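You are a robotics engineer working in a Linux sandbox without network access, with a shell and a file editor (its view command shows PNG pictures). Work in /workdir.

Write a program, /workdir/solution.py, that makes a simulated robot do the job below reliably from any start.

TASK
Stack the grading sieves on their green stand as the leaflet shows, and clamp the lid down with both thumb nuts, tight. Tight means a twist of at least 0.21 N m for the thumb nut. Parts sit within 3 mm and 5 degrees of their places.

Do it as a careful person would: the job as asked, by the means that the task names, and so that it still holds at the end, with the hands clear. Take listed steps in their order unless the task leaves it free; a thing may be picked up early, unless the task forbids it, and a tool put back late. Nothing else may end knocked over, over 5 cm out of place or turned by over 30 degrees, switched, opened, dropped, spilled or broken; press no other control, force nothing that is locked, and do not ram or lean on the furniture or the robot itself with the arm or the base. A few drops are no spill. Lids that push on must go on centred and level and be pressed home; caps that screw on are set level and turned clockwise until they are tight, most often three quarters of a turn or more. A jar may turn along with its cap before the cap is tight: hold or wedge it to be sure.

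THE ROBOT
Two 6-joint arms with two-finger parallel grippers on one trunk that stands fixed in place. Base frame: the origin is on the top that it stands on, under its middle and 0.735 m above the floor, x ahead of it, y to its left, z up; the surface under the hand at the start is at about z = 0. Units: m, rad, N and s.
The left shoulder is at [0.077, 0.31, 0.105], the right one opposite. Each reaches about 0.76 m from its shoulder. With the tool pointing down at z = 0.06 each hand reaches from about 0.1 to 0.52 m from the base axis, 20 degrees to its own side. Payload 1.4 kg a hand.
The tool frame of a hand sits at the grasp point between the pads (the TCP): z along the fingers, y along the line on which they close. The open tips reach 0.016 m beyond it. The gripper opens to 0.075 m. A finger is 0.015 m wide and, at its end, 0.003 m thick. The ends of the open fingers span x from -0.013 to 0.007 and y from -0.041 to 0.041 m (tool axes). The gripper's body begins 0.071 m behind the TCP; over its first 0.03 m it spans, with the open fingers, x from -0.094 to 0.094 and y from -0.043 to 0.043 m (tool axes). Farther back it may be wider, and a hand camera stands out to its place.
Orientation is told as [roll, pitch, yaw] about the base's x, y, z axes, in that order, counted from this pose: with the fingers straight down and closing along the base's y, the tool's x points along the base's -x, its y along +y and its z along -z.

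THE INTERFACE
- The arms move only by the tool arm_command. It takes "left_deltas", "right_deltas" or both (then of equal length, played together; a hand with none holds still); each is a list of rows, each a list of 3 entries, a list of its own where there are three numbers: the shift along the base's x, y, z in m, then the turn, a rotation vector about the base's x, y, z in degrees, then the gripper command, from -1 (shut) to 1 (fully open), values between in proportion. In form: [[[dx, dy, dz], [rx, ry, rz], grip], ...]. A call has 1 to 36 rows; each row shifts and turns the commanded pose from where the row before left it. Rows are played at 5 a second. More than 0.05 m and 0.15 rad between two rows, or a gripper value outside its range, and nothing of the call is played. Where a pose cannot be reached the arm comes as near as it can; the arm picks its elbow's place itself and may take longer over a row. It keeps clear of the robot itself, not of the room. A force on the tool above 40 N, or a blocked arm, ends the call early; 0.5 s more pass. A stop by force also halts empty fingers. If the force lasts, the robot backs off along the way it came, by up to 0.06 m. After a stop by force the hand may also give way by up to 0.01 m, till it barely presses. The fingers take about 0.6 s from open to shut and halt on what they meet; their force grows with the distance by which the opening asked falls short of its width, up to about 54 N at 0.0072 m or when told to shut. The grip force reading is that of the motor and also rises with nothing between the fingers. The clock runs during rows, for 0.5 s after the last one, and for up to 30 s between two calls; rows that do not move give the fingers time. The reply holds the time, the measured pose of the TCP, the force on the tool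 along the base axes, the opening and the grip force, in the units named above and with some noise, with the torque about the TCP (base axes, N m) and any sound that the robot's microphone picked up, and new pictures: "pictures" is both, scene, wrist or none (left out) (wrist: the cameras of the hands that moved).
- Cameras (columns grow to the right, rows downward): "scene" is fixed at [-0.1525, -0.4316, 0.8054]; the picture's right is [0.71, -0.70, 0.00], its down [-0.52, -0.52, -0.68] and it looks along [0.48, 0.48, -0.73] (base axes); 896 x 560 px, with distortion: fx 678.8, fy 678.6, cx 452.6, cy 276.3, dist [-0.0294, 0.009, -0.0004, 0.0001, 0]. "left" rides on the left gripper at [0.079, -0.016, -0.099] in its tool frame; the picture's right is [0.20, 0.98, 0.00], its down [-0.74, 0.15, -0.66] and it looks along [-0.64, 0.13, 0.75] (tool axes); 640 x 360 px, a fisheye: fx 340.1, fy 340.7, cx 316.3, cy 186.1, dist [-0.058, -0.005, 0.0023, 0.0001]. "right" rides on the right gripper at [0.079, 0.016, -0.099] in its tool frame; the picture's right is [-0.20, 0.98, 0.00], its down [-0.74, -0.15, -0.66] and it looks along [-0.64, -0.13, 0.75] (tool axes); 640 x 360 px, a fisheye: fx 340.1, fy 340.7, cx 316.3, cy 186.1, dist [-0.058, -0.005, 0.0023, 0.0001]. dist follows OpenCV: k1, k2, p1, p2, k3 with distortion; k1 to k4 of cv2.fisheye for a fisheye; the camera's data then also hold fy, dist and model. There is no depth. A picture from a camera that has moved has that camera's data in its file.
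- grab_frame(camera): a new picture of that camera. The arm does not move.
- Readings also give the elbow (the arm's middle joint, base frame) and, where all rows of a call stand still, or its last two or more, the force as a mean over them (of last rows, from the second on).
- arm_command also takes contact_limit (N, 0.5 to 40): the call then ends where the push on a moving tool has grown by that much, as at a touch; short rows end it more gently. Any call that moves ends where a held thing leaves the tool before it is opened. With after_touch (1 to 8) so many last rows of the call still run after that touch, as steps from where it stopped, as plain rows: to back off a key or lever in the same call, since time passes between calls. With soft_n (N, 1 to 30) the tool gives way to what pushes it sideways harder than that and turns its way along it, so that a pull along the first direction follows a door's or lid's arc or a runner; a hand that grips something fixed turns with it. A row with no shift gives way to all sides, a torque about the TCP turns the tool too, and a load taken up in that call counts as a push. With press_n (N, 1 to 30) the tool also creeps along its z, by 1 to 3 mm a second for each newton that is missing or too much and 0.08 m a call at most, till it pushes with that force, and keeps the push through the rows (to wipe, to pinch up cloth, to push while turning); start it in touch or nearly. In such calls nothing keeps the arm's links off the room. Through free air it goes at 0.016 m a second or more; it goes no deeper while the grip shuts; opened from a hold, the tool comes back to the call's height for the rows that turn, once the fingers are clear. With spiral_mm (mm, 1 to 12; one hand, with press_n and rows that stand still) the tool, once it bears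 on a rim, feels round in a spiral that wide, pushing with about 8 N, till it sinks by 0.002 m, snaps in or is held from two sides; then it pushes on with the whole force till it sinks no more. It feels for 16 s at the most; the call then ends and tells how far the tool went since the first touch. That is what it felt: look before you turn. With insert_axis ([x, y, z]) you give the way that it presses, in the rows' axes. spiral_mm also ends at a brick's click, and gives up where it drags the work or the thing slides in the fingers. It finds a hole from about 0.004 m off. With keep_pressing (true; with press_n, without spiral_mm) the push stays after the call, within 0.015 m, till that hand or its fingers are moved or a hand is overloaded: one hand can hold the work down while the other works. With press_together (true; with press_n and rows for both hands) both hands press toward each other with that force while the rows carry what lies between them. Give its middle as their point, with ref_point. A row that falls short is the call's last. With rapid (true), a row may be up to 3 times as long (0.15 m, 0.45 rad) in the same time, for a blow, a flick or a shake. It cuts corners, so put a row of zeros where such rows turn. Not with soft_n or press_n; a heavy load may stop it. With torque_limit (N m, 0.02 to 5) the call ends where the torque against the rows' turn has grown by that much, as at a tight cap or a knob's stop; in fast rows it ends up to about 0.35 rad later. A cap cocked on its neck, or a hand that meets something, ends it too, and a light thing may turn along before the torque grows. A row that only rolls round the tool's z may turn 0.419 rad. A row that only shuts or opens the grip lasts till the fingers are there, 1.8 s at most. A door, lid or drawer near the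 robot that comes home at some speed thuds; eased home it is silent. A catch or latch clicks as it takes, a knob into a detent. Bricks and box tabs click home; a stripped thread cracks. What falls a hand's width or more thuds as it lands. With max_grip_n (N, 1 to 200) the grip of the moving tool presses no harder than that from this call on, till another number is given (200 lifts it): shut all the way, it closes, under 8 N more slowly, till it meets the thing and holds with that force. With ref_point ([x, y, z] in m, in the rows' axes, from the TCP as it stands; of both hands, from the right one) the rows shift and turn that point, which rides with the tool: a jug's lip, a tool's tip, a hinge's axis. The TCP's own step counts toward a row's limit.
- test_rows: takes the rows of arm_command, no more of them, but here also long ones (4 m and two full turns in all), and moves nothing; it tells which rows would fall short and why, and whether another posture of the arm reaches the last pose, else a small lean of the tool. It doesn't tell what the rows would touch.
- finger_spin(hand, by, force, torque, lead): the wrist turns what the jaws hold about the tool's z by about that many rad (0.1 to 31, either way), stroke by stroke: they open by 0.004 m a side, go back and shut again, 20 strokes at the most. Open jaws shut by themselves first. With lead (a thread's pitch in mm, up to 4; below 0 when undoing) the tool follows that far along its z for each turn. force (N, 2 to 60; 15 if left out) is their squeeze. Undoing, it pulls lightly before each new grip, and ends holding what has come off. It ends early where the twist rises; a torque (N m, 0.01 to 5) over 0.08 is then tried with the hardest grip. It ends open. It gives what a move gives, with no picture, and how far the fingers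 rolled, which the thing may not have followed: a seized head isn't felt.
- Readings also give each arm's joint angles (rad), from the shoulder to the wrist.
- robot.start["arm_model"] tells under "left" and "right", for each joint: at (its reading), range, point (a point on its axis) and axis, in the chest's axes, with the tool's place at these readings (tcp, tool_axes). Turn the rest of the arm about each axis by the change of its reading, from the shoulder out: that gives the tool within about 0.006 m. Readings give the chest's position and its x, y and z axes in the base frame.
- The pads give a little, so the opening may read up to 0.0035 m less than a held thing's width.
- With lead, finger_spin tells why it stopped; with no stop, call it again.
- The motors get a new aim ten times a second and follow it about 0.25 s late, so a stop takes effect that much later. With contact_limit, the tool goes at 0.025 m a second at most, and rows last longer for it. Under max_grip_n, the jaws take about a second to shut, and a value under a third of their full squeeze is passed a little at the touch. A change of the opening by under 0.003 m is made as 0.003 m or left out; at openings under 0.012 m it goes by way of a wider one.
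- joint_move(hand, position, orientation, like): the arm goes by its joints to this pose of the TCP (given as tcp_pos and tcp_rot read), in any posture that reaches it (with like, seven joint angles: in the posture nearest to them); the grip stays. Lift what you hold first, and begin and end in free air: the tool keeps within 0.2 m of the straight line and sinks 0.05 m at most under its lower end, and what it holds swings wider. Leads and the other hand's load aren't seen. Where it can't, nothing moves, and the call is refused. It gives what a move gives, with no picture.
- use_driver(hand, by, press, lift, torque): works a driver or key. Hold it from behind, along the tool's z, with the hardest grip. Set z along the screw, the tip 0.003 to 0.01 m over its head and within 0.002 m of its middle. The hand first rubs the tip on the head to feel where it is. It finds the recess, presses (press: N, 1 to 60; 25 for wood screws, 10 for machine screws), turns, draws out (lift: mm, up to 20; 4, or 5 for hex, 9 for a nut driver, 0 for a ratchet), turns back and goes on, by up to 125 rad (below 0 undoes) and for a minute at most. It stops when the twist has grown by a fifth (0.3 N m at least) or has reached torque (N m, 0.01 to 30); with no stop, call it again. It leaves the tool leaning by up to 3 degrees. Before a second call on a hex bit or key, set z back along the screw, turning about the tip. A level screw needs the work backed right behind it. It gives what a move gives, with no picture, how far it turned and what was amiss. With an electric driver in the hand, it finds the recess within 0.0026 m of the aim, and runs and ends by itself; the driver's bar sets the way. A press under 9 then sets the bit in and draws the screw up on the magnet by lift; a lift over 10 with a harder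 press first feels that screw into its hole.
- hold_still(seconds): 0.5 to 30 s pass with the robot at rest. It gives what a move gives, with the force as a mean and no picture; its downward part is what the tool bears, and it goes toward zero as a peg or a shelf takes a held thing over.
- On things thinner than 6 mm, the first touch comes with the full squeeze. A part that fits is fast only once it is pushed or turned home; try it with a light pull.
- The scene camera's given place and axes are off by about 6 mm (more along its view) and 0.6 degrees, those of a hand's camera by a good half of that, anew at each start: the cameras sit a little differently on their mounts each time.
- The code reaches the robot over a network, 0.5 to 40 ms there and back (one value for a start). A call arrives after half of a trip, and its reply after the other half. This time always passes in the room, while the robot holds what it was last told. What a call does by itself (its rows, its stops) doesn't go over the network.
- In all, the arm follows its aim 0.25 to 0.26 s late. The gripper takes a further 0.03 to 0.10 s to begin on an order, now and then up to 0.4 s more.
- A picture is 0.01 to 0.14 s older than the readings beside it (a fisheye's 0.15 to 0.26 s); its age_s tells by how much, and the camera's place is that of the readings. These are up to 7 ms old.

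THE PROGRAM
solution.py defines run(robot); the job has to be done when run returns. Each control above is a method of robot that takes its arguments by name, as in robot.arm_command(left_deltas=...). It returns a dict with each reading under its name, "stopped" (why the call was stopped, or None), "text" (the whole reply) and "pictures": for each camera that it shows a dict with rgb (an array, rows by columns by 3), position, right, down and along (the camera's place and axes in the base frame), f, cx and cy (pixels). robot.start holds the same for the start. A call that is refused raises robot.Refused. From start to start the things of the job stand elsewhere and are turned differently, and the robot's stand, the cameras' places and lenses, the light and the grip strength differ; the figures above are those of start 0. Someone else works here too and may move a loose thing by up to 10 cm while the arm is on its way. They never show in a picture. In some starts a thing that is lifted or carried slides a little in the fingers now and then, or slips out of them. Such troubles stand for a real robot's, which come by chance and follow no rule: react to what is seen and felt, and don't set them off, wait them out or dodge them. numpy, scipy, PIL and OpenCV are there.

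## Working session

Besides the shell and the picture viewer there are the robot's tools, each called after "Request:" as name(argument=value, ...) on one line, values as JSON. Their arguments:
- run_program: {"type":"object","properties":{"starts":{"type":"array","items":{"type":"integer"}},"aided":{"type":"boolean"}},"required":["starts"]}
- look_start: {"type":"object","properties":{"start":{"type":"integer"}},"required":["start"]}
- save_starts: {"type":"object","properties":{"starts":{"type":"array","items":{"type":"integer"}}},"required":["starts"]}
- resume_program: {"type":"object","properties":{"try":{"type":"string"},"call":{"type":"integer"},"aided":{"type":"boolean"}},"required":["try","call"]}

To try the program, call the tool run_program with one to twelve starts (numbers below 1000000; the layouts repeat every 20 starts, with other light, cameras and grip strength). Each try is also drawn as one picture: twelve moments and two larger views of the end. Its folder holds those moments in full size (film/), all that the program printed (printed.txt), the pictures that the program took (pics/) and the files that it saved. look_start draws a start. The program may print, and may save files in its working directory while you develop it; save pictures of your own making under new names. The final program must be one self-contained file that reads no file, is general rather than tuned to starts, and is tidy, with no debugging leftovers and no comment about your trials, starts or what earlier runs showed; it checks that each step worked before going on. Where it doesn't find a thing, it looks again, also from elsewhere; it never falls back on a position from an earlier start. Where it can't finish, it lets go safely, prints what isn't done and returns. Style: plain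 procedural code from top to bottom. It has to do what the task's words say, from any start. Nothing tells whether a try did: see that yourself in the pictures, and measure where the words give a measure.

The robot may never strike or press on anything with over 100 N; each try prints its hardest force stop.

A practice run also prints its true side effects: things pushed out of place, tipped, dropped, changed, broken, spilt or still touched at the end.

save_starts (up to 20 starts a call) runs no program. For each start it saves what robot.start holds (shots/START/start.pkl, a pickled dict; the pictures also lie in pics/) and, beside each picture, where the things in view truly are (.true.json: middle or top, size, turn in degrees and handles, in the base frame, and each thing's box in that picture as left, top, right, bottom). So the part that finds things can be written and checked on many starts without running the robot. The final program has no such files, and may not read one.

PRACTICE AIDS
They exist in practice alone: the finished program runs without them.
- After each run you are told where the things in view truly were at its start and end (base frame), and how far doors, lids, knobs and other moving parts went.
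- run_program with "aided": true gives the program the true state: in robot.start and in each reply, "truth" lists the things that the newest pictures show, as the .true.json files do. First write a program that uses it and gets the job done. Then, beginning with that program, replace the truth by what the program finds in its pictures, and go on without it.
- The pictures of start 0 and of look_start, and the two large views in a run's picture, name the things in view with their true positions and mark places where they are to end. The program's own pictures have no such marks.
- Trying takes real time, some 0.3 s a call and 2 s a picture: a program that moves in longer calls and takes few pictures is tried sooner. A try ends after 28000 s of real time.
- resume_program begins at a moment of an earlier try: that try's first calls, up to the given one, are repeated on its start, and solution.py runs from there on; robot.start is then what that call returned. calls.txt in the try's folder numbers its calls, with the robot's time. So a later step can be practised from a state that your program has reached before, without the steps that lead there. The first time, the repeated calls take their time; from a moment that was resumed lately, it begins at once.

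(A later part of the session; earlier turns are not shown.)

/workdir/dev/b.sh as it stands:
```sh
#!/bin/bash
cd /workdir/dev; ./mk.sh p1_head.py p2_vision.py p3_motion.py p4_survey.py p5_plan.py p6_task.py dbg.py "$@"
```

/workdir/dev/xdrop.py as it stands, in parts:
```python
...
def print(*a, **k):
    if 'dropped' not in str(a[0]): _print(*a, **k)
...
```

View /workdir/runs/043_start512/film.png

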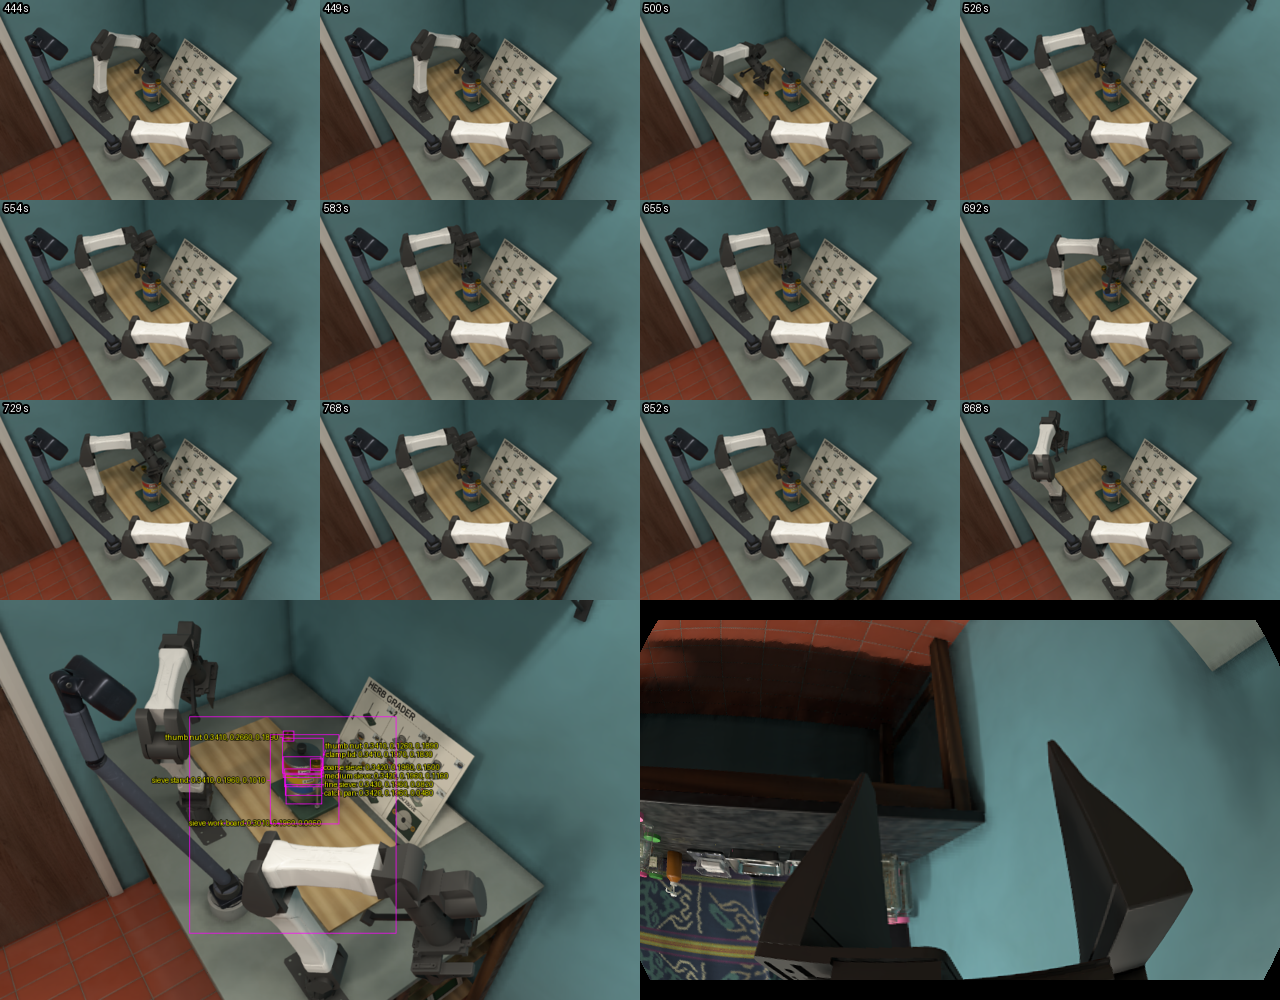

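```bash
cd /workdir/dev; ./b.sh
```

```text
(no output)
```

Request:
run_program(starts=[520,521,522,523,524,525,526,527,528,529,530,531])

```text
start 520: the program ran to its end; ended at 870 s after 575 calls; force stops 0; side effects: none; picture: runs/044_start520/film.png
truly, at the start (base frame, m): catch pan middle [0.281, -0.074, 0.03], turned -90.0 degrees; fine sieve middle [0.303, 0.426, 0.03], turned 32.0 degrees; medium sieve middle [0.337, -0.286, 0.03], turned 20.0 degrees; coarse sieve middle [0.281, 0.266, 0.03], turned -90.0 degrees; clamp lid middle [0.441, -0.109, 0.03], turned -78.0 degrees; thumb nut middle [0.488, 0.386, 0.018], turned 18.0 degrees; thumb nut middle [0.389, 0.248, 0.018], turned -149.0 degrees; sieve work board middle [0.351, 0.096, 0.005], turned -90.0 degrees; sieve stand middle [0.391, 0.096, 0.101], turned -90.0 degrees; sieve leaflet middle [0.626, 0.029, 0.133], turned -89.0 degrees
truly, at the end (base frame, m): catch pan middle [0.391, 0.097, 0.048], turned -68.0 degrees; fine sieve middle [0.392, 0.096, 0.082], turned -71.0 degrees; medium sieve middle [0.392, 0.096, 0.116], turned 31.0 degrees; coarse sieve middle [0.391, 0.096, 0.15], turned -152.0 degrees; clamp lid middle [0.39, 0.096, 0.183], turned -90.0 degrees; thumb nut middle [0.391, 0.166, 0.189], turned -81.0 degrees; thumb nut middle [0.39, 0.026, 0.189], turned 104.0 degrees
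c11 Trying again: the pan is not where it was.
c485 The grader is stacked and both nuts are tight.
c485 ! calls 485 looks 88 real 1435 s

start 521: the program ran to its end; ended at 878 s after 573 calls; force stops 0; side effects: none; picture: runs/044_start521/film.png
truly, at the start (base frame, m): catch pan middle [0.231, -0.024, 0.03], turned -90.0 degrees; fine sieve middle [0.251, 0.475, 0.03], turned 134.0 degrees; medium sieve middle [0.219, -0.218, 0.03], turned 130.0 degrees; coarse sieve middle [0.231, 0.316, 0.03], turned -90.0 degrees; clamp lid middle [0.391, -0.059, 0.03], turned -78.0 degrees; thumb nut middle [0.236, 0.17, 0.018], turned -46.0 degrees; thumb nut middle [0.459, 0.309, 0.014], turned 84.0 degrees; sieve stand middle [0.341, 0.146, 0.101], turned -90.0 degrees; sieve work board middle [0.301, 0.146, 0.005], turned -90.0 degrees; sieve leaflet middle [0.571, 0.015, 0.133], turned -90.0 degrees
truly, at the end (base frame, m): catch pan middle [0.342, 0.146, 0.048], turned -62.0 degrees; fine sieve middle [0.343, 0.146, 0.082], turned -59.0 degrees; medium sieve middle [0.342, 0.146, 0.116], turned 112.0 degrees; coarse sieve middle [0.342, 0.146, 0.15], turned -97.0 degrees; clamp lid middle [0.341, 0.146, 0.183], turned -90.0 degrees; thumb nut middle [0.341, 0.076, 0.189], turned -149.0 degrees; thumb nut middle [0.341, 0.216, 0.189], turned 12.0 degrees; sieve work board middle [0.301, 0.146, 0.005], turned -90.0 degrees; sieve stand middle [0.341, 0.146, 0.101], turned -90.0 degrees
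c477 The grader is stacked and both nuts are tight.
c477 ! calls 477 looks 92 real 1378 s

start 522: the program ran to its end; ended at 890 s after 569 calls; force stops 0; side effects: none; picture: runs/044_start522/film.png
truly, at the start (base frame, m): catch pan middle [0.231, -0.124, 0.03], turned -90.0 degrees; fine sieve middle [0.348, 0.376, 0.03], turned -95.0 degrees; medium sieve middle [0.24, -0.263, 0.03], turned 142.0 degrees; coarse sieve middle [0.231, 0.216, 0.03], turned -90.0 degrees; clamp lid middle [0.391, -0.159, 0.03], turned -78.0 degrees; thumb nut middle [0.23, 0.132, 0.018], turned -145.0 degrees; thumb nut middle [0.491, 0.232, 0.009], turned -175.0 degrees; sieve leaflet middle [0.571, -0.107, 0.133], turned -89.0 degrees; sieve stand middle [0.341, 0.046, 0.101], turned -90.0 degrees; sieve work board middle [0.301, 0.046, 0.005], turned -90.0 degrees
truly, at the end (base frame, m): catch pan middle [0.342, 0.046, 0.048], turned -51.0 degrees; fine sieve middle [0.342, 0.047, 0.082], turned 107.0 degrees; medium sieve middle [0.342, 0.046, 0.116], turned -117.0 degrees; coarse sieve middle [0.342, 0.047, 0.15], turned -162.0 degrees; clamp lid middle [0.341, 0.047, 0.183], turned -90.0 degrees; thumb nut middle [0.341, -0.024, 0.189], turned 113.0 degrees; thumb nut middle [0.341, 0.116, 0.189], turned 175.0 degrees
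c59 Trying again: the fine is not where it was.
c478 The grader is stacked and both nuts are tight.
c478 ! calls 478 looks 89 real 1452 s

start 523: the program ran to its end; ended at 744 s after 511 calls; force stops 0; side effects: none; picture: runs/044_start523/film.png
truly, at the start (base frame, m): catch pan middle [0.231, 0.026, 0.03], turned -90.0 degrees; fine sieve middle [0.381, 0.522, 0.03], turned 115.0 degrees; medium sieve middle [0.241, -0.105, 0.03], turned 95.0 degrees; coarse sieve middle [0.231, 0.366, 0.03], turned -90.0 degrees; clamp lid middle [0.36, -0.058, 0.03], turned 89.0 degrees; thumb nut middle [0.239, 0.485, 0.018], turned -177.0 degrees; thumb nut middle [0.425, 0.365, 0.018], turned 148.0 degrees; sieve work board middle [0.301, 0.196, 0.005], turned -90.0 degrees; sieve stand middle [0.341, 0.196, 0.101], turned -90.0 degrees
truly, at the end (base frame, m): catch pan middle [0.342, 0.195, 0.048], turned -61.0 degrees; fine sieve middle [0.343, 0.196, 0.082], turned -27.0 degrees; medium sieve middle [0.343, 0.196, 0.116], turned 155.0 degrees; coarse sieve middle [0.342, 0.196, 0.15], turned -173.0 degrees; clamp lid middle [0.342, 0.196, 0.183], turned 90.0 degrees; thumb nut middle [0.341, 0.126, 0.189], turned 44.0 degrees; thumb nut middle [0.342, 0.266, 0.189], turned 158.0 degrees; sieve work board middle [0.301, 0.196, 0.005], turned -90.0 degrees; sieve stand middle [0.341, 0.196, 0.101], turned -90.0 degrees
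c430 The grader is stacked and both nuts are tight.
c430 ! calls 430 looks 80 real 1222 s

start 524: the program ran to its end; ended at 774 s after 518 calls; force stops 0; side effects: none; picture: runs/044_start524/film.png
truly, at the start (base frame, m): catch pan middle [0.231, 0.026, 0.03], turned -90.0 degrees; fine sieve middle [0.324, 0.563, 0.03], turned 55.0 degrees; medium sieve middle [0.257, -0.203, 0.03], turned 117.0 degrees; coarse sieve middle [0.231, 0.366, 0.03], turned -90.0 degrees; clamp lid middle [0.391, -0.009, 0.03], turned -78.0 degrees; thumb nut middle [0.439, 0.486, 0.018], turned 94.0 degrees; thumb nut middle [0.384, 0.324, 0.018], turned -34.0 degrees; sieve work board middle [0.301, 0.196, 0.005], turned -90.0 degrees; sieve stand middle [0.341, 0.196, 0.101], turned -90.0 degrees; sieve leaflet middle [0.57, 0.048, 0.133], turned -90.0 degrees
truly, at the end (base frame, m): catch pan middle [0.341, 0.195, 0.048], turned -62.0 degrees; fine sieve middle [0.34, 0.195, 0.082], turned -26.0 degrees; medium sieve middle [0.34, 0.195, 0.116], turned 165.0 degrees; coarse sieve middle [0.34, 0.195, 0.15], turned -164.0 degrees; clamp lid middle [0.34, 0.196, 0.183], turned -90.0 degrees; thumb nut middle [0.341, 0.126, 0.189], turned -56.0 degrees; thumb nut middle [0.341, 0.266, 0.189], turned -7.0 degrees; sieve work board middle [0.301, 0.196, 0.005], turned -90.0 degrees; sieve stand middle [0.341, 0.196, 0.101], turned -90.0 degrees
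c434 The grader is stacked and both nuts are tight.
c434 ! calls 434 looks 80 real 1200 s

start 525: the program ran to its end; ended at 898 s after 599 calls; force stops 0; side effects: none; picture: runs/044_start525/film.png
truly, at the start (base frame, m): catch pan middle [0.231, -0.024, 0.03], turned -90.0 degrees; fine sieve middle [0.387, 0.463, 0.03], turned -170.0 degrees; medium sieve middle [0.21, -0.208, 0.03], turned 111.0 degrees; coarse sieve middle [0.231, 0.316, 0.03], turned -90.0 degrees; clamp lid middle [0.391, -0.059, 0.03], turned -78.0 degrees; thumb nut middle [0.342, 0.347, 0.018], turned -168.0 degrees; thumb nut middle [0.435, 0.198, 0.018], turned 103.0 degrees; sieve stand middle [0.341, 0.146, 0.101], turned -90.0 degrees; sieve work board middle [0.301, 0.146, 0.005], turned -90.0 degrees; sieve leaflet middle [0.574, 0.03, 0.133], turned -91.0 degrees
truly, at the end (base frame, m): catch pan middle [0.342, 0.145, 0.048], turned -79.0 degrees; fine sieve middle [0.342, 0.146, 0.082], turned 110.0 degrees; medium sieve middle [0.341, 0.145, 0.116], turned 169.0 degrees; coarse sieve middle [0.34, 0.145, 0.15], turned -86.0 degrees; clamp lid middle [0.341, 0.145, 0.183], turned -90.0 degrees; thumb nut middle [0.341, 0.076, 0.189], turned 76.0 degrees; thumb nut middle [0.342, 0.216, 0.189], turned 138.0 degrees; sieve work board middle [0.301, 0.146, 0.005], turned -90.0 degrees; sieve stand middle [0.341, 0.146, 0.101], turned -90.0 degrees
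c71 Trying again: the fine is not where it was.
c501 The grader is stacked and both nuts are tight.
c501 ! calls 501 looks 94 real 1459 s

start 526: the program ran to its end; ended at 799 s after 545 calls; force stops 0; side effects: none; picture: runs/044_start526/film.png
truly, at the start (base frame, m): catch pan middle [0.287, -0.092, 0.03], turned 74.0 degrees; fine sieve middle [0.341, 0.42, 0.03], turned 40.0 degrees; medium sieve middle [0.287, -0.261, 0.03], turned 64.0 degrees; coarse sieve middle [0.324, 0.253, 0.03], turned -89.0 degrees; clamp lid middle [0.441, -0.109, 0.03], turned -78.0 degrees; thumb nut middle [0.453, 0.373, 0.018], turned 72.0 degrees; thumb nut middle [0.556, 0.266, 0.009], turned 62.0 degrees; sieve leaflet middle [0.625, -0.032, 0.133], turned -91.0 degrees; sieve work board middle [0.351, 0.096, 0.005], turned -90.0 degrees; sieve stand middle [0.391, 0.096, 0.101], turned -90.0 degrees
truly, at the end (base frame, m): catch pan middle [0.392, 0.096, 0.048], turned 104.0 degrees; fine sieve middle [0.392, 0.096, 0.082], turned -32.0 degrees; medium sieve middle [0.393, 0.097, 0.116], turned 156.0 degrees; coarse sieve middle [0.392, 0.097, 0.15], turned -71.0 degrees; clamp lid middle [0.391, 0.097, 0.183], turned -91.0 degrees; thumb nut middle [0.39, 0.026, 0.189], turned -79.0 degrees; thumb nut middle [0.391, 0.166, 0.189], turned 69.0 degrees
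c460 The grader is stacked and both nuts are tight.
c460 ! calls 460 looks 83 real 1254 s

start 527: the program ran to its end; ended at 883 s after 610 calls; force stops 0; side effects: none; picture: runs/044_start527/film.png
truly, at the start (base frame, m): catch pan middle [0.305, -0.083, 0.03], turned 88.0 degrees; fine sieve middle [0.382, 0.432, 0.03], turned 178.0 degrees; medium sieve middle [0.262, -0.253, 0.03], turned 156.0 degrees; coarse sieve middle [0.317, 0.292, 0.03], turned -65.0 degrees; clamp lid middle [0.441, -0.109, 0.03], turned -78.0 degrees; thumb nut middle [0.294, 0.121, 0.018], turned -29.0 degrees; thumb nut middle [0.509, 0.239, 0.013], turned 118.0 degrees; sieve stand middle [0.391, 0.096, 0.101], turned -90.0 degrees; sieve work board middle [0.351, 0.096, 0.005], turned -90.0 degrees; sieve leaflet middle [0.621, -0.008, 0.133], turned -89.0 degrees
truly, at the end (base frame, m): catch pan middle [0.392, 0.096, 0.048], turned 117.0 degrees; fine sieve middle [0.393, 0.096, 0.082], turned 126.0 degrees; medium sieve middle [0.393, 0.096, 0.116], turned -102.0 degrees; coarse sieve middle [0.393, 0.096, 0.15], turned -59.0 degrees; clamp lid middle [0.392, 0.097, 0.183], turned -91.0 degrees; thumb nut middle [0.391, 0.026, 0.189], turned -98.0 degrees; thumb nut middle [0.392, 0.166, 0.189], turned 11.0 degrees
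c520 The grader is stacked and both nuts are tight.
c520 ! calls 520 looks 89 real 1556 s

start 528: the program ran to its end; ended at 783 s after 521 calls; force stops 0; side effects: none; picture: runs/044_start528/film.png
truly, at the start (base frame, m): catch pan middle [0.236, -0.057, 0.03], turned -76.0 degrees; fine sieve middle [0.338, 0.513, 0.03], turned -154.0 degrees; medium sieve middle [0.298, -0.253, 0.03], turned 52.0 degrees; coarse sieve middle [0.231, 0.316, 0.03], turned -90.0 degrees; clamp lid middle [0.391, -0.059, 0.03], turned -78.0 degrees; thumb nut middle [0.429, 0.375, 0.018], turned -8.0 degrees; thumb nut middle [0.495, 0.291, 0.009], turned -93.0 degrees; sieve work board middle [0.301, 0.146, 0.005], turned -90.0 degrees; sieve stand middle [0.341, 0.146, 0.101], turned -90.0 degrees; sieve leaflet middle [0.569, 0.046, 0.133], turned -89.0 degrees
truly, at the end (base frame, m): catch pan middle [0.342, 0.146, 0.048], turned -35.0 degrees; fine sieve middle [0.343, 0.145, 0.082], turned 134.0 degrees; medium sieve middle [0.342, 0.146, 0.116], turned 101.0 degrees; coarse sieve middle [0.342, 0.146, 0.15], turned -153.0 degrees; clamp lid middle [0.341, 0.146, 0.183], turned -90.0 degrees; thumb nut middle [0.341, 0.216, 0.189], turned -54.0 degrees; thumb nut middle [0.341, 0.076, 0.189], turned -150.0 degrees; sieve work board middle [0.301, 0.146, 0.005], turned -90.0 degrees; sieve stand middle [0.341, 0.146, 0.101], turned -90.0 degrees
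c252 Trying again: the second nut is not where it was.
c438 The grader is stacked and both nuts are tight.
c438 ! calls 438 looks 81 real 1244 s

start 529: the program ran to its end; ended at 1034 s after 723 calls; force stops 0; side effects: none; picture: runs/044_start529/film.png
truly, at the start (base frame, m): catch pan middle [0.245, -0.137, 0.03], turned 170.0 degrees; fine sieve middle [0.256, 0.41, 0.03], turned -31.0 degrees; medium sieve middle [0.269, -0.329, 0.03], turned 86.0 degrees; coarse sieve middle [0.274, 0.208, 0.03], turned 2.0 degrees; clamp lid middle [0.391, -0.159, 0.03], turned -78.0 degrees; thumb nut middle [0.412, 0.297, 0.018], turned 96.0 degrees; thumb nut middle [0.459, 0.231, 0.013], turned -23.0 degrees; sieve stand middle [0.341, 0.046, 0.101], turned -90.0 degrees; sieve leaflet middle [0.566, -0.074, 0.133], turned -90.0 degrees; sieve work board middle [0.301, 0.046, 0.005], turned -90.0 degrees
truly, at the end (base frame, m): catch pan middle [0.342, 0.045, 0.048], turned -121.0 degrees; fine sieve middle [0.342, 0.046, 0.082], turned 134.0 degrees; medium sieve middle [0.342, 0.045, 0.116], turned -141.0 degrees; coarse sieve middle [0.341, 0.046, 0.15], turned 20.0 degrees; clamp lid middle [0.341, 0.045, 0.183], turned -90.0 degrees; thumb nut middle [0.341, -0.024, 0.189], turned -28.0 degrees; thumb nut middle [0.342, 0.116, 0.189], turned -177.0 degrees
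c26 Trying again: the left arm did not get there (stopped in row 5 (left hand): the held thing left the tool; the commanded pose is now the measured one).
c616 The grader is stacked and both nuts are tight.
c616 ! calls 616 looks 105 real 1750 s

start 530: the program ran to its end; ended at 793 s after 524 calls; force stops 0; side effects: none; picture: runs/044_start530/film.png
truly, at the start (base frame, m): catch pan middle [0.281, -0.074, 0.03], turned -90.0 degrees; fine sieve middle [0.413, 0.415, 0.03], turned -88.0 degrees; medium sieve middle [0.286, -0.203, 0.03], turned -74.0 degrees; coarse sieve middle [0.281, 0.266, 0.03], turned -90.0 degrees; clamp lid middle [0.441, -0.109, 0.03], turned -78.0 degrees; thumb nut middle [0.405, 0.308, 0.018], turned 83.0 degrees; thumb nut middle [0.41, 0.217, 0.018], turned -13.0 degrees; sieve stand middle [0.391, 0.096, 0.101], turned -90.0 degrees; sieve work board middle [0.351, 0.096, 0.005], turned -90.0 degrees; sieve leaflet middle [0.617, -0.04, 0.133], turned -90.0 degrees
truly, at the end (base frame, m): catch pan middle [0.391, 0.095, 0.048], turned -39.0 degrees; fine sieve middle [0.391, 0.096, 0.082], turned -140.0 degrees; medium sieve middle [0.391, 0.097, 0.116], turned -53.0 degrees; coarse sieve middle [0.391, 0.096, 0.15], turned -152.0 degrees; clamp lid middle [0.391, 0.096, 0.183], turned -91.0 degrees; thumb nut middle [0.391, 0.026, 0.189], turned -40.0 degrees; thumb nut middle [0.391, 0.166, 0.189], turned 99.0 degrees
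c10 Trying again: the pan is not where it was.
c439 The grader is stacked and both nuts are tight.
c439 ! calls 439 looks 84 real 1154 s

start 531: the program ran to its end; ended at 998 s after 685 calls; force stops 0; side effects: none; picture: runs/044_start531/film.png
truly, at the start (base frame, m): catch pan middle [0.244, -0.027, 0.03], turned 85.0 degrees; fine sieve middle [0.443, 0.373, 0.03], turned -96.0 degrees; medium sieve middle [0.263, -0.223, 0.03], turned -174.0 degrees; coarse sieve middle [0.231, 0.316, 0.03], turned -90.0 degrees; clamp lid middle [0.391, -0.059, 0.03], turned -78.0 degrees; thumb nut middle [0.313, 0.306, 0.018], turned -169.0 degrees; thumb nut middle [0.386, 0.28, 0.018], turned -5.0 degrees; sieve stand middle [0.341, 0.146, 0.101], turned -90.0 degrees; sieve work board middle [0.301, 0.146, 0.005], turned -90.0 degrees; sieve leaflet middle [0.573, 0.044, 0.133], turned -90.0 degrees
truly, at the end (base frame, m): catch pan middle [0.341, 0.148, 0.048], turned 106.0 degrees; fine sieve middle [0.341, 0.148, 0.082], turned -153.0 degrees; medium sieve middle [0.341, 0.149, 0.116], turned -125.0 degrees; coarse sieve middle [0.341, 0.148, 0.15], turned -163.0 degrees; clamp lid middle [0.34, 0.147, 0.183], turned -91.0 degrees; thumb nut middle [0.339, 0.077, 0.189], turned 153.0 degrees; thumb nut middle [0.342, 0.217, 0.189], turned 11.0 degrees; sieve work board middle [0.301, 0.147, 0.005], turned -90.0 degrees; sieve stand middle [0.34, 0.147, 0.101], turned -91.0 degrees
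c412 Trying again: the left arm did not get there (stopped in row 4 (left hand): the held thing left the tool; the commanded pose is now the measured one).
c500 Trying again: the left arm did not get there (stopped in row 4 (left hand): the held thing left the tool; the commanded pose is now the measured one).
c598 The grader is stacked and both nuts are tight.
c598 ! calls 598 looks 86 real 1724 s
```

```bash
cd /workdir; grep -v "^   look\|^     lower\|h/miss" runs/044_start531/trace.txt | cut -c1-220 | sed -n '/start_nut.*second/,$p' | head -70; cat > dev/sum.py <<'E'
import sys,glob,re
for d in sorted(glob.glob(f'/workdir/runs/{int(sys.argv[1]):03d}_*')):
    t=open(d+'/trace.txt').read()
    print(d[-3:], 'offs',[len(re.findall('offset',s.split('>>')[0])) for s in t.split('>> insert')[1:]], 'relay',t.count('relay'), 'LOST',t.count('LOST'),'tw',re.findall(r'twist of ([\d.]+)',t), 'snd', set(re.findall(r'SOUND \d+ (.{0,30})',t)))
E
python3 dev/sum.py 44
```

```text
>> start_nut c260 t418.5 second nut
>> find c260 t418.5 second nut
>> study_nut c260 t418.5 second nut
>> look_at c260 t418.5
   nut 4 0.69 86 [400.4 294.9   8.6]<yaw 0 tilt 4>
   plan second nut {rating: 0.88, hand: left, grip: [-2.6  2.2 21.8]<yaw -40 tilt 146>, axes: <yaw 32 tilt 146>, rod: 1, last: -68.07}
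>> pick c263 t429.3 second nut
>> insert c280 t460.3 left
   offset [0. 0.] 0.00
>> run_down c296 t478.7 1
   sweep [[1.2, -1.1, -1.2], [-0.5, -1.1, -0.4], [1.7, -1.1, 0.4], [1.7, -1.3, 0.6]] [-0.03, 0.02, 0.01, -0.01]
   run second nut 4 185.58 lag [-1.8  2.2  0.1]
   run second nut 4 183.94 lag [-2.7  1.5  0.4]
   run second nut 4 182.25 lag [-1.2  2.2  1.3]
   run second nut 4 180.62 lag [-1.7  1.8  0.7]
   run second nut 1 180.14 lag [-1.8  2.1 -0.5]
>> run_down c328 t582.0 -1
   run first nut 4 180.56 lag [-0.4  2.5  0.8]
   run first nut 1 180.20 lag [-0.9  2.4  0.2]
>> tighten c340 t614.8 -1
   tighten first nut [ 0.    0.03  0.02  0.04 -0.02 -0.01  0.05  0.08  0.03  0.1 ] 0.03
   tighten first nut [ 0.    0.03  0.02  0.04 -0.02 -0.01  0.05  0.08  0.03  0.1   0.14  0.22  0.36  0.24  0.09  0.34  0.39  0.54  0.61  0.58  0.53  0.43  0.27  0.29  0.37  0.55  0.45  0.47] 0.03
The first nut took a twist of 0.58 N m.
>> tighten c374 t662.8 1
   tighten second nut [0.   0.13 0.22 0.3  0.26 0.22 0.3  0.36 0.43 0.43 0.45 0.54 0.58 0.63 0.63] 0.03
The second nut took a twist of 0.63 N m.
>> tighten c395 t696.4 -1
   STOP arm_command stopped in row 4 (left hand): the held thing left the tool; the commanded pose is now the measured one
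Trying again: the left arm did not get there (stopped in row 4 (left hand): the held thing left the tool; the commanded pose is now the measured one).
>> recover c412 t723.4
>> run_down c415 t726.5 -1
>> run_down c415 t726.5 1
>> run_down c415 t726.5 -1
>> tighten c415 t726.5 -1
   tighten first nut [0.   0.5  0.35 0.17 0.32 0.46 0.52 0.45 0.35 0.23 0.24 0.52 0.56 0.51 0.53 0.21 0.25 0.49 0.51] 0.03
The first nut took a twist of 0.53 N m.
>> tighten c440 t761.4 1
   tighten second nut [0.   0.29 0.43 0.54 0.44 0.43 0.37 0.31 0.47 0.5  0.48 0.44 0.27 0.2  0.55 0.61 0.57] 0.03
The second nut took a twist of 0.57 N m.
>> tighten c464 t796.6 -1
   tighten first nut [0.   0.51 0.47 0.35 0.4  0.11 0.44 0.59 0.44 0.48 0.42 0.26 0.47 0.54 0.41] 0.03
The first nut took a twist of 0.54 N m.
>> tighten c485 t826.8 1
   STOP arm_command stopped in row 4 (left hand): the held thing left the tool; the commanded pose is now the measured one
Trying again: the left arm did not get there (stopped in row 4 (left hand): the held thing left the tool; the commanded pose is now the measured one).
>> recover c500 t852.1
>> run_down c503 t855.3 -1
>> run_down c503 t855.3 1
>> run_down c503 t855.3 -1
>> tighten c503 t855.3 -1
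   tighten first nut [0.   0.41 0.38 0.36 0.26 0.21 0.32 0.59 0.54 0.44 0.36 0.11 0.5  0.61 0.44 0.45 0.25 0.21 0.41] 0.03
The first nut took a twist of 0.59 N m.
>> tighten c528 t890.1 1
   tighten second nut [0.   0.19 0.53 0.53 0.55 0.3  0.17 0.25 0.55 0.53 0.49 0.42 0.14 0.36 0.55 0.51 0.42 0.32 0.17 0.38] 0.03
The second nut took a twist of 0.55 N m.
>> tighten c554 t929.6 -1
   tighten first nut [0.   0.53 0.41 0.34 0.29 0.34 0.37 0.52 0.5  0.39 0.43 0.37 0.42 0.56] 0.03
The first nut took a twist of 0.53 N m.
>> tighten c574 t959.5 1
   tighten second nut [0.   0.31 0.13 0.36 0.55 0.44 0.46 0.42 0.11 0.41 0.57 0.52 0.46 0.38 0.16 0.49 0.59] 0.03
The second nut took a twist of 0.57 N m.
The grader is stacked and both nuts are tight.
! calls 598 looks 86 real 1724 s
520 offs [1, 1, 1, 1, 1, 1, 4] relay 0 LOST 0 tw ['0.58', '0.59', '0.55', '0.60'] snd set()
521 offs [1, 1, 1, 1, 1, 1, 1] relay 1 LOST 0 tw ['0.65', '0.73', '0.66', '0.71'] snd set()
522 offs [1, 1, 1, 1, 1, 2, 2] relay 0 LOST 0 tw ['0.65', '0.66', '0.61', '0.68'] snd set()
523 offs [1, 1, 1, 1, 1, 2, 1] relay 0 LOST 0 tw ['0.60', '0.62', '0.59', '0.64'] snd set()
524 offs [1, 1, 1, 1, 1, 1, 1] relay 0 LOST 0 tw ['0.60', '0.66', '0.60', '0.68'] snd set()
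525 offs [2, 1, 1, 1, 1, 1, 1] relay 1 LOST 0 tw ['0.58', '0.69', '0.60', '0.68'] snd set()
526 offs [1, 1, 1, 1, 1, 1, 3] relay 0 LOST 0 tw ['0.58', '0.60', '0.64', '0.72'] snd set()
527 offs [1, 1, 1, 1, 1, 3, 1] relay 1 LOST 0 tw ['0.56', '0.56', '0.56', '0.68'] snd set()
528 offs [1, 1, 1, 1, 1, 1, 1] relay 0 LOST 0 tw ['0.64', '0.72', '0.69', '0.68'] snd set()
529 offs [6, 1, 1, 1, 1, 2, 2] relay 1 LOST 0 tw ['0.61', '0.61', '0.62', '0.58'] snd set()
530 offs [1, 1, 1, 1, 1, 3, 1] relay 0 LOST 0 tw ['0.61', '0.66', '0.66', '0.63'] snd set()
531 offs [1, 1, 1, 1, 1, 1, 1] relay 0 LOST 0 tw ['0.58', '0.63', '0.53', '0.57', '0.54', '0.59', '0.55', '0.53', '0.57'] snd set()
```

```bash
cd /workdir; sed -n '1,/stack.*fine/p' runs/044_start529/trace.txt | cut -c1-230 | grep -v "^     lower" | tail -62
```

```text
   sieve pan 0.33 100 [331.7 -94.7   9. ]<yaw 0 tilt 0>
   sieve pan 0.60 11 [647.7  64.6   0. ]<yaw 0 tilt 0>
   sieve pan 0.30 84 [206.  -80.9   9. ]<yaw 0 tilt 0>
   sieve pan 0.59 13 [590.2  72.    0. ]<yaw 0 tilt 0>
>> find c12 t49.5 lid
>> stack c12 t49.5 pan
>> find c12 t49.5 pan
   plan pan {rating: 1.04, hand: left, grip: [-45.3  18.8  36.8]<yaw -110 tilt 150>, axes: <yaw -80 tilt 150>}
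>> pick c12 t49.5 pan
   look3 c14 l ok d [ 7.3  0.3 -6.4] [ 1.4 -1.2 -0.4] sd [0.8 1.8 0.7] board:56/0.98 pan:93/0.90 | pan [ 237.  -139.     8.8] tilt 0.5
   look4 c17 l ok d [-0.3  0.5 -0.6] [ 0.2 -0.1  0. ] sd [0.6 1.2 0.6] board:54/0.89 pan:104/0.88 | pan [ 236.5 -139.5    8.8] tilt 0.3
   STOP arm_command stopped in row 5 (left hand): the held thing left the tool; the commanded pose is now the measured one
Trying again: the left arm did not get there (stopped in row 5 (left hand): the held thing left the tool; the commanded pose is now the measured one).
>> recover c26 t69.5
>> stack c27 t70.4 pan
>> find c27 t70.4 pan
   sieve coarse 0.70 149 [263.3 204.3   9. ]<yaw 0 tilt 0>
   sieve fine 0.66 151 [243.6 406.    9. ]<yaw 0 tilt 0>
   sieve pan 0.32 108 [ 215.2 -101.9    9. ]<yaw 0 tilt 0>
   sieve pan 0.55 107 [ 231.1 -135.1    9. ]<yaw 0 tilt 0>
>> look_at c27 t70.4
   look5 c30 r ok d [-0.5  1.2 -1.1] [ 0.1 -0.2  0. ] sd [0.4 0.4 0.6] board:136/0.95 plate:85/0.98 seat:15/1.00 rods:41/0.98
   sieve medium 0.63 156 [ 260.7 -332.9    9. ]<yaw 0 tilt 0>
   sieve pan 0.69 120 [ 231.6 -138.     9. ]<yaw 0 tilt 0>
   sieve coarse 0.44 135 [258.2 197.9   9. ]<yaw 0 tilt 0>
   sieve fine 0.62 114 [244.7 410.7   9. ]<yaw 0 tilt 0>
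   sieve pan 0.40 88 [215.5 329.6   9. ]<yaw 0 tilt 0>
   sieve pan 0.32 91 [208.3 300.1   9. ]<yaw 0 tilt 0>
   plan pan {rating: 1.02, hand: right, grip: [-2.  49.  36.5]<yaw -0 tilt 142>, axes: <yaw 70 tilt 142>}
>> pick c30 t83.8 pan
   look6 c32 r ok d [-0.8 -0.3  0.8] [ 0.2 -0.4  0.3] sd [0.5 0.3 0.4] board:68/0.75 plate:117/0.77 seat:40/0.93 rods:68/0.97 tips:24/1.00 pan:97/0.86 | pan [ 232.2 -138.     8.5] tilt 0.3
   look7 c35 r ok d [ 0.6 -0.1 -0.3] [ 0.  -0.   0.1] sd [0.5 0.3 0.3] board:39/0.74 plate:116/0.77 seat:40/0.97 rods:55/1.00 tips:24/1.00 pan:115/0.85 | pan [ 232.2 -137.     9. ] tilt 0.3
   look8 c41 r ok d [-1.3  1.2 -0.3] [ 0.  -0.   0.1] sd [0.5 0.3 0.3] board:49/0.49 plate:117/0.81 seat:40/0.97 rods:80/1.00 tips:24/1.00 pan:89/0.76 | pan [ 232.5 -134.8   67.2] tilt 1.0
   look9 c43 r ok d [ 0.  -2.4 -1.5] [-0.7  0.1 -0.2] sd [0.3 0.2 0.5] board:57/0.79 plate:64/0.72 seat:17/0.88 rods:64/0.98 tips:10/1.00 pan:89/0.83 | pan [226.4  34.8  57.1] tilt 1.7
   look10 c45 r ok d [-0.6  0.8  1.6] [ 0.1 -0.2  0.1] sd [0.2 0.1 0.2] board:61/0.98 plate:51/0.69 seat:20/1.00 rods:36/1.00 pan:89/0.83 | pan [327.6  40.3  57.5] tilt 1.3
>> insert c45 t109.1 right
   look11 c49 r ok d [ 0.  -0.2  0.2] [-0.   0.1  0. ] sd [0.2 0.1 0.2] board:63/0.87 plate:56/0.55 seat:20/0.90 rods:30/0.97 pan:89/0.79 | pan [332.1  42.7  42.2] tilt 0.2
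   offset [0. 0.] 0.00
        h/miss/sag 14.3/1.2/4.5 12.4/1.3/3.4 8.1/1.2/4.6 7.9/1.0/4.5 8.3/0.2/4.0 7.4/1.3/2.0 4.6/0.2/1.8 3.8/0.3/-0.5 3.7/0.3/-3.3 3.3/0.8/-6.0
   look12 c60 r ok d [ 0.4 -0.5  0.4] [ 0.2 -0.  -0.1] sd [0.2 0.1 0.1] board:55/0.91 plate:59/0.56 seat:20/0.85 rods:26/1.00 pan:89/0.84 | pan [331.5  43.   30.7] tilt 0.8
   look13 c64 r ok d [-0.6  0.3 -0.4] [-0.   0.   0.1] sd [0.2 0.1 0.2] board:61/0.85 plate:54/0.59 seat:20/1.00 rods:32/1.00 pan:89/0.79 | pan [331.6  43.9  43.4] tilt 0.5
   offset [4.4 0. ] 4.10
        h/miss/sag 18.0/0.7/2.4 15.2/0.5/2.1 11.4/1.0/2.9 8.3/0.7/2.8 7.9/0.7/2.8 7.7/0.2/2.8 6.9/3.3/0.9 6.5/4.6/-1.5 6.3/4.8/-4.2
   look14 c74 r ok d [-0.2  0.7  0.3] [ 0.1 -0.   0.1] sd [0.2 0.1 0.1] board:56/0.95 plate:55/0.60 seat:20/1.00 rods:27/0.96 pan:89/0.81 | pan [337.5  50.   33.7] tilt 1.8
   look15 c78 r ok d [ 1.  -0.8 -0.2] [-0.1 -0.  -0.1] sd [0.2 0.1 0.2] board:63/0.89 plate:55/0.56 seat:20/0.95 rods:32/1.00 pan:89/0.81 | pan [332.   41.   44.5] tilt 0.6
   offset [1.1 0. ] 1.40
        h/miss/sag 18.6/1.0/3.1 16.3/0.4/2.4 14.0/0.7/1.8 11.4/0.1/1.4 8.3/0.6/1.5 7.6/0.5/1.7 5.4/0.5/0.9 4.4/0.9/-1.1 3.2/0.6/-2.8 2.9/0.7/-5.3 3.1/0.7/-8.5
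   look16 c90 r ok d [-0.2 -0.4  0.1] [-0.  0. -0.] sd [0.2 0.1 0.1] board:55/0.89 plate:59/0.61 seat:20/1.00 rods:27/1.00 pan:89/0.85 | pan [331.9  43.2  30.6] tilt 1.0
   look17 c94 r ok d [-0.5  0.6 -0.4] [-0.  -0.1  0. ] sd [0.2 0.1 0.2] board:61/0.89 plate:56/0.59 seat:20/0.95 rods:32/1.00 pan:89/0.82 | pan [330.1  43.1  43.1] tilt 0.9
   offset [3.3 0. ] 4.10
        h/miss/sag 18.2/1.3/5.4 15.5/0.3/5.3 14.9/1.5/2.9 11.5/0.9/3.3 9.6/0.8/2.3 7.3/0.5/2.8 7.2/0.4/2.9 6.9/2.5/0.4 6.6/4.0/-2.1 6.2/5.0/-4.4
   look18 c105 r ok d [ 1.4 -0.7  0.3] [ 0.  -0.1 -0.1] sd [0.2 0.1 0.1] board:57/0.89 plate:55/0.58 seat:20/0.95 rods:28/1.00 pan:89/0.82 | pan [339.   48.1  33.7] tilt 1.7
   look19 c109 r ok d [ 0.2 -0.2 -0.3] [-0.1  0.  -0.1] sd [0.2 0.1 0.2] board:61/0.89 plate:55/0.56 seat:20/0.95 rods:32/1.00 pan:89/0.82 | pan [332.7  43.3  45.3] tilt 0.2
   offset [2.2 0. ] 1.50
        h/miss/sag 18.3/0.2/4.9 16.9/0.6/3.3 15.7/0.5/1.5 11.7/0.3/2.5 8.3/0.9/3.0 7.5/0.9/3.3 7.9/1.0/3.1 7.9/0.9/3.0 6.2/2.3/4.6 7.1/0.3/3.8 6.7/0.4/1.1 6.3/0.5/-1.4 5.7/0.8/-3.8
   look20 c123 r ok d [-1.   0.5  0.4] [0.  0.  0.1] sd [0.2 0.1 0.1] board:56/0.88 plate:57/0.56 seat:20/0.95 rods:28/1.00 pan:89/0.82 | pan [333.2  44.7  33.3] tilt 0.6
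   look21 c127 r ok d [-0.6  0.5 -0.3] [-0. -0.  0.] sd [0.2 0.1 0.2] board:62/0.89 plate:54/0.57 seat:20/0.95 rods:32/1.00 pan:89/0.81 | pan [331.8  43.6  44.6] tilt 0.6
   offset [-1.1  0. ] -0.50
        h/miss/sag 15.3/1.1/7.0 14.5/0.4/5.2 14.1/0.5/2.6 11.1/0.1/2.7 6.4/1.4/4.3 6.8/1.0/3.9 6.8/0.7/4.0 6.9/0.7/3.9 5.1/1.4/5.7 5.0/1.3/5.8 4.9/0.5/6.1 4.8/0.3/6.2 4.1/0.8/3.9 0.8/0.3/4.1 0.3/1.3/1.8 0.3/0.9/-1.2
   look22 c145 r ok d [ 0.  -0.4  0.1] [ 0.  0. -0.] sd [0.2 0.1 0.1] board:53/0.92 plate:60/0.52 seat:20/0.90 rods:26/1.00 pan:89/0.85 | pan [331.2  42.9  27.7] tilt 0.8
   look23 c148 r ok d [0.6 0.1 0.4] [ 0.1 -0.1 -0. ] sd [0.2 0.1 0.2] board:71/0.92 plate:43/0.60 seat:13/0.92 rods:54/0.94 pan:113/0.90 | pan [331.6  42.5  26.7] tilt 0.5
>> stack c148 t212.2 fine
```

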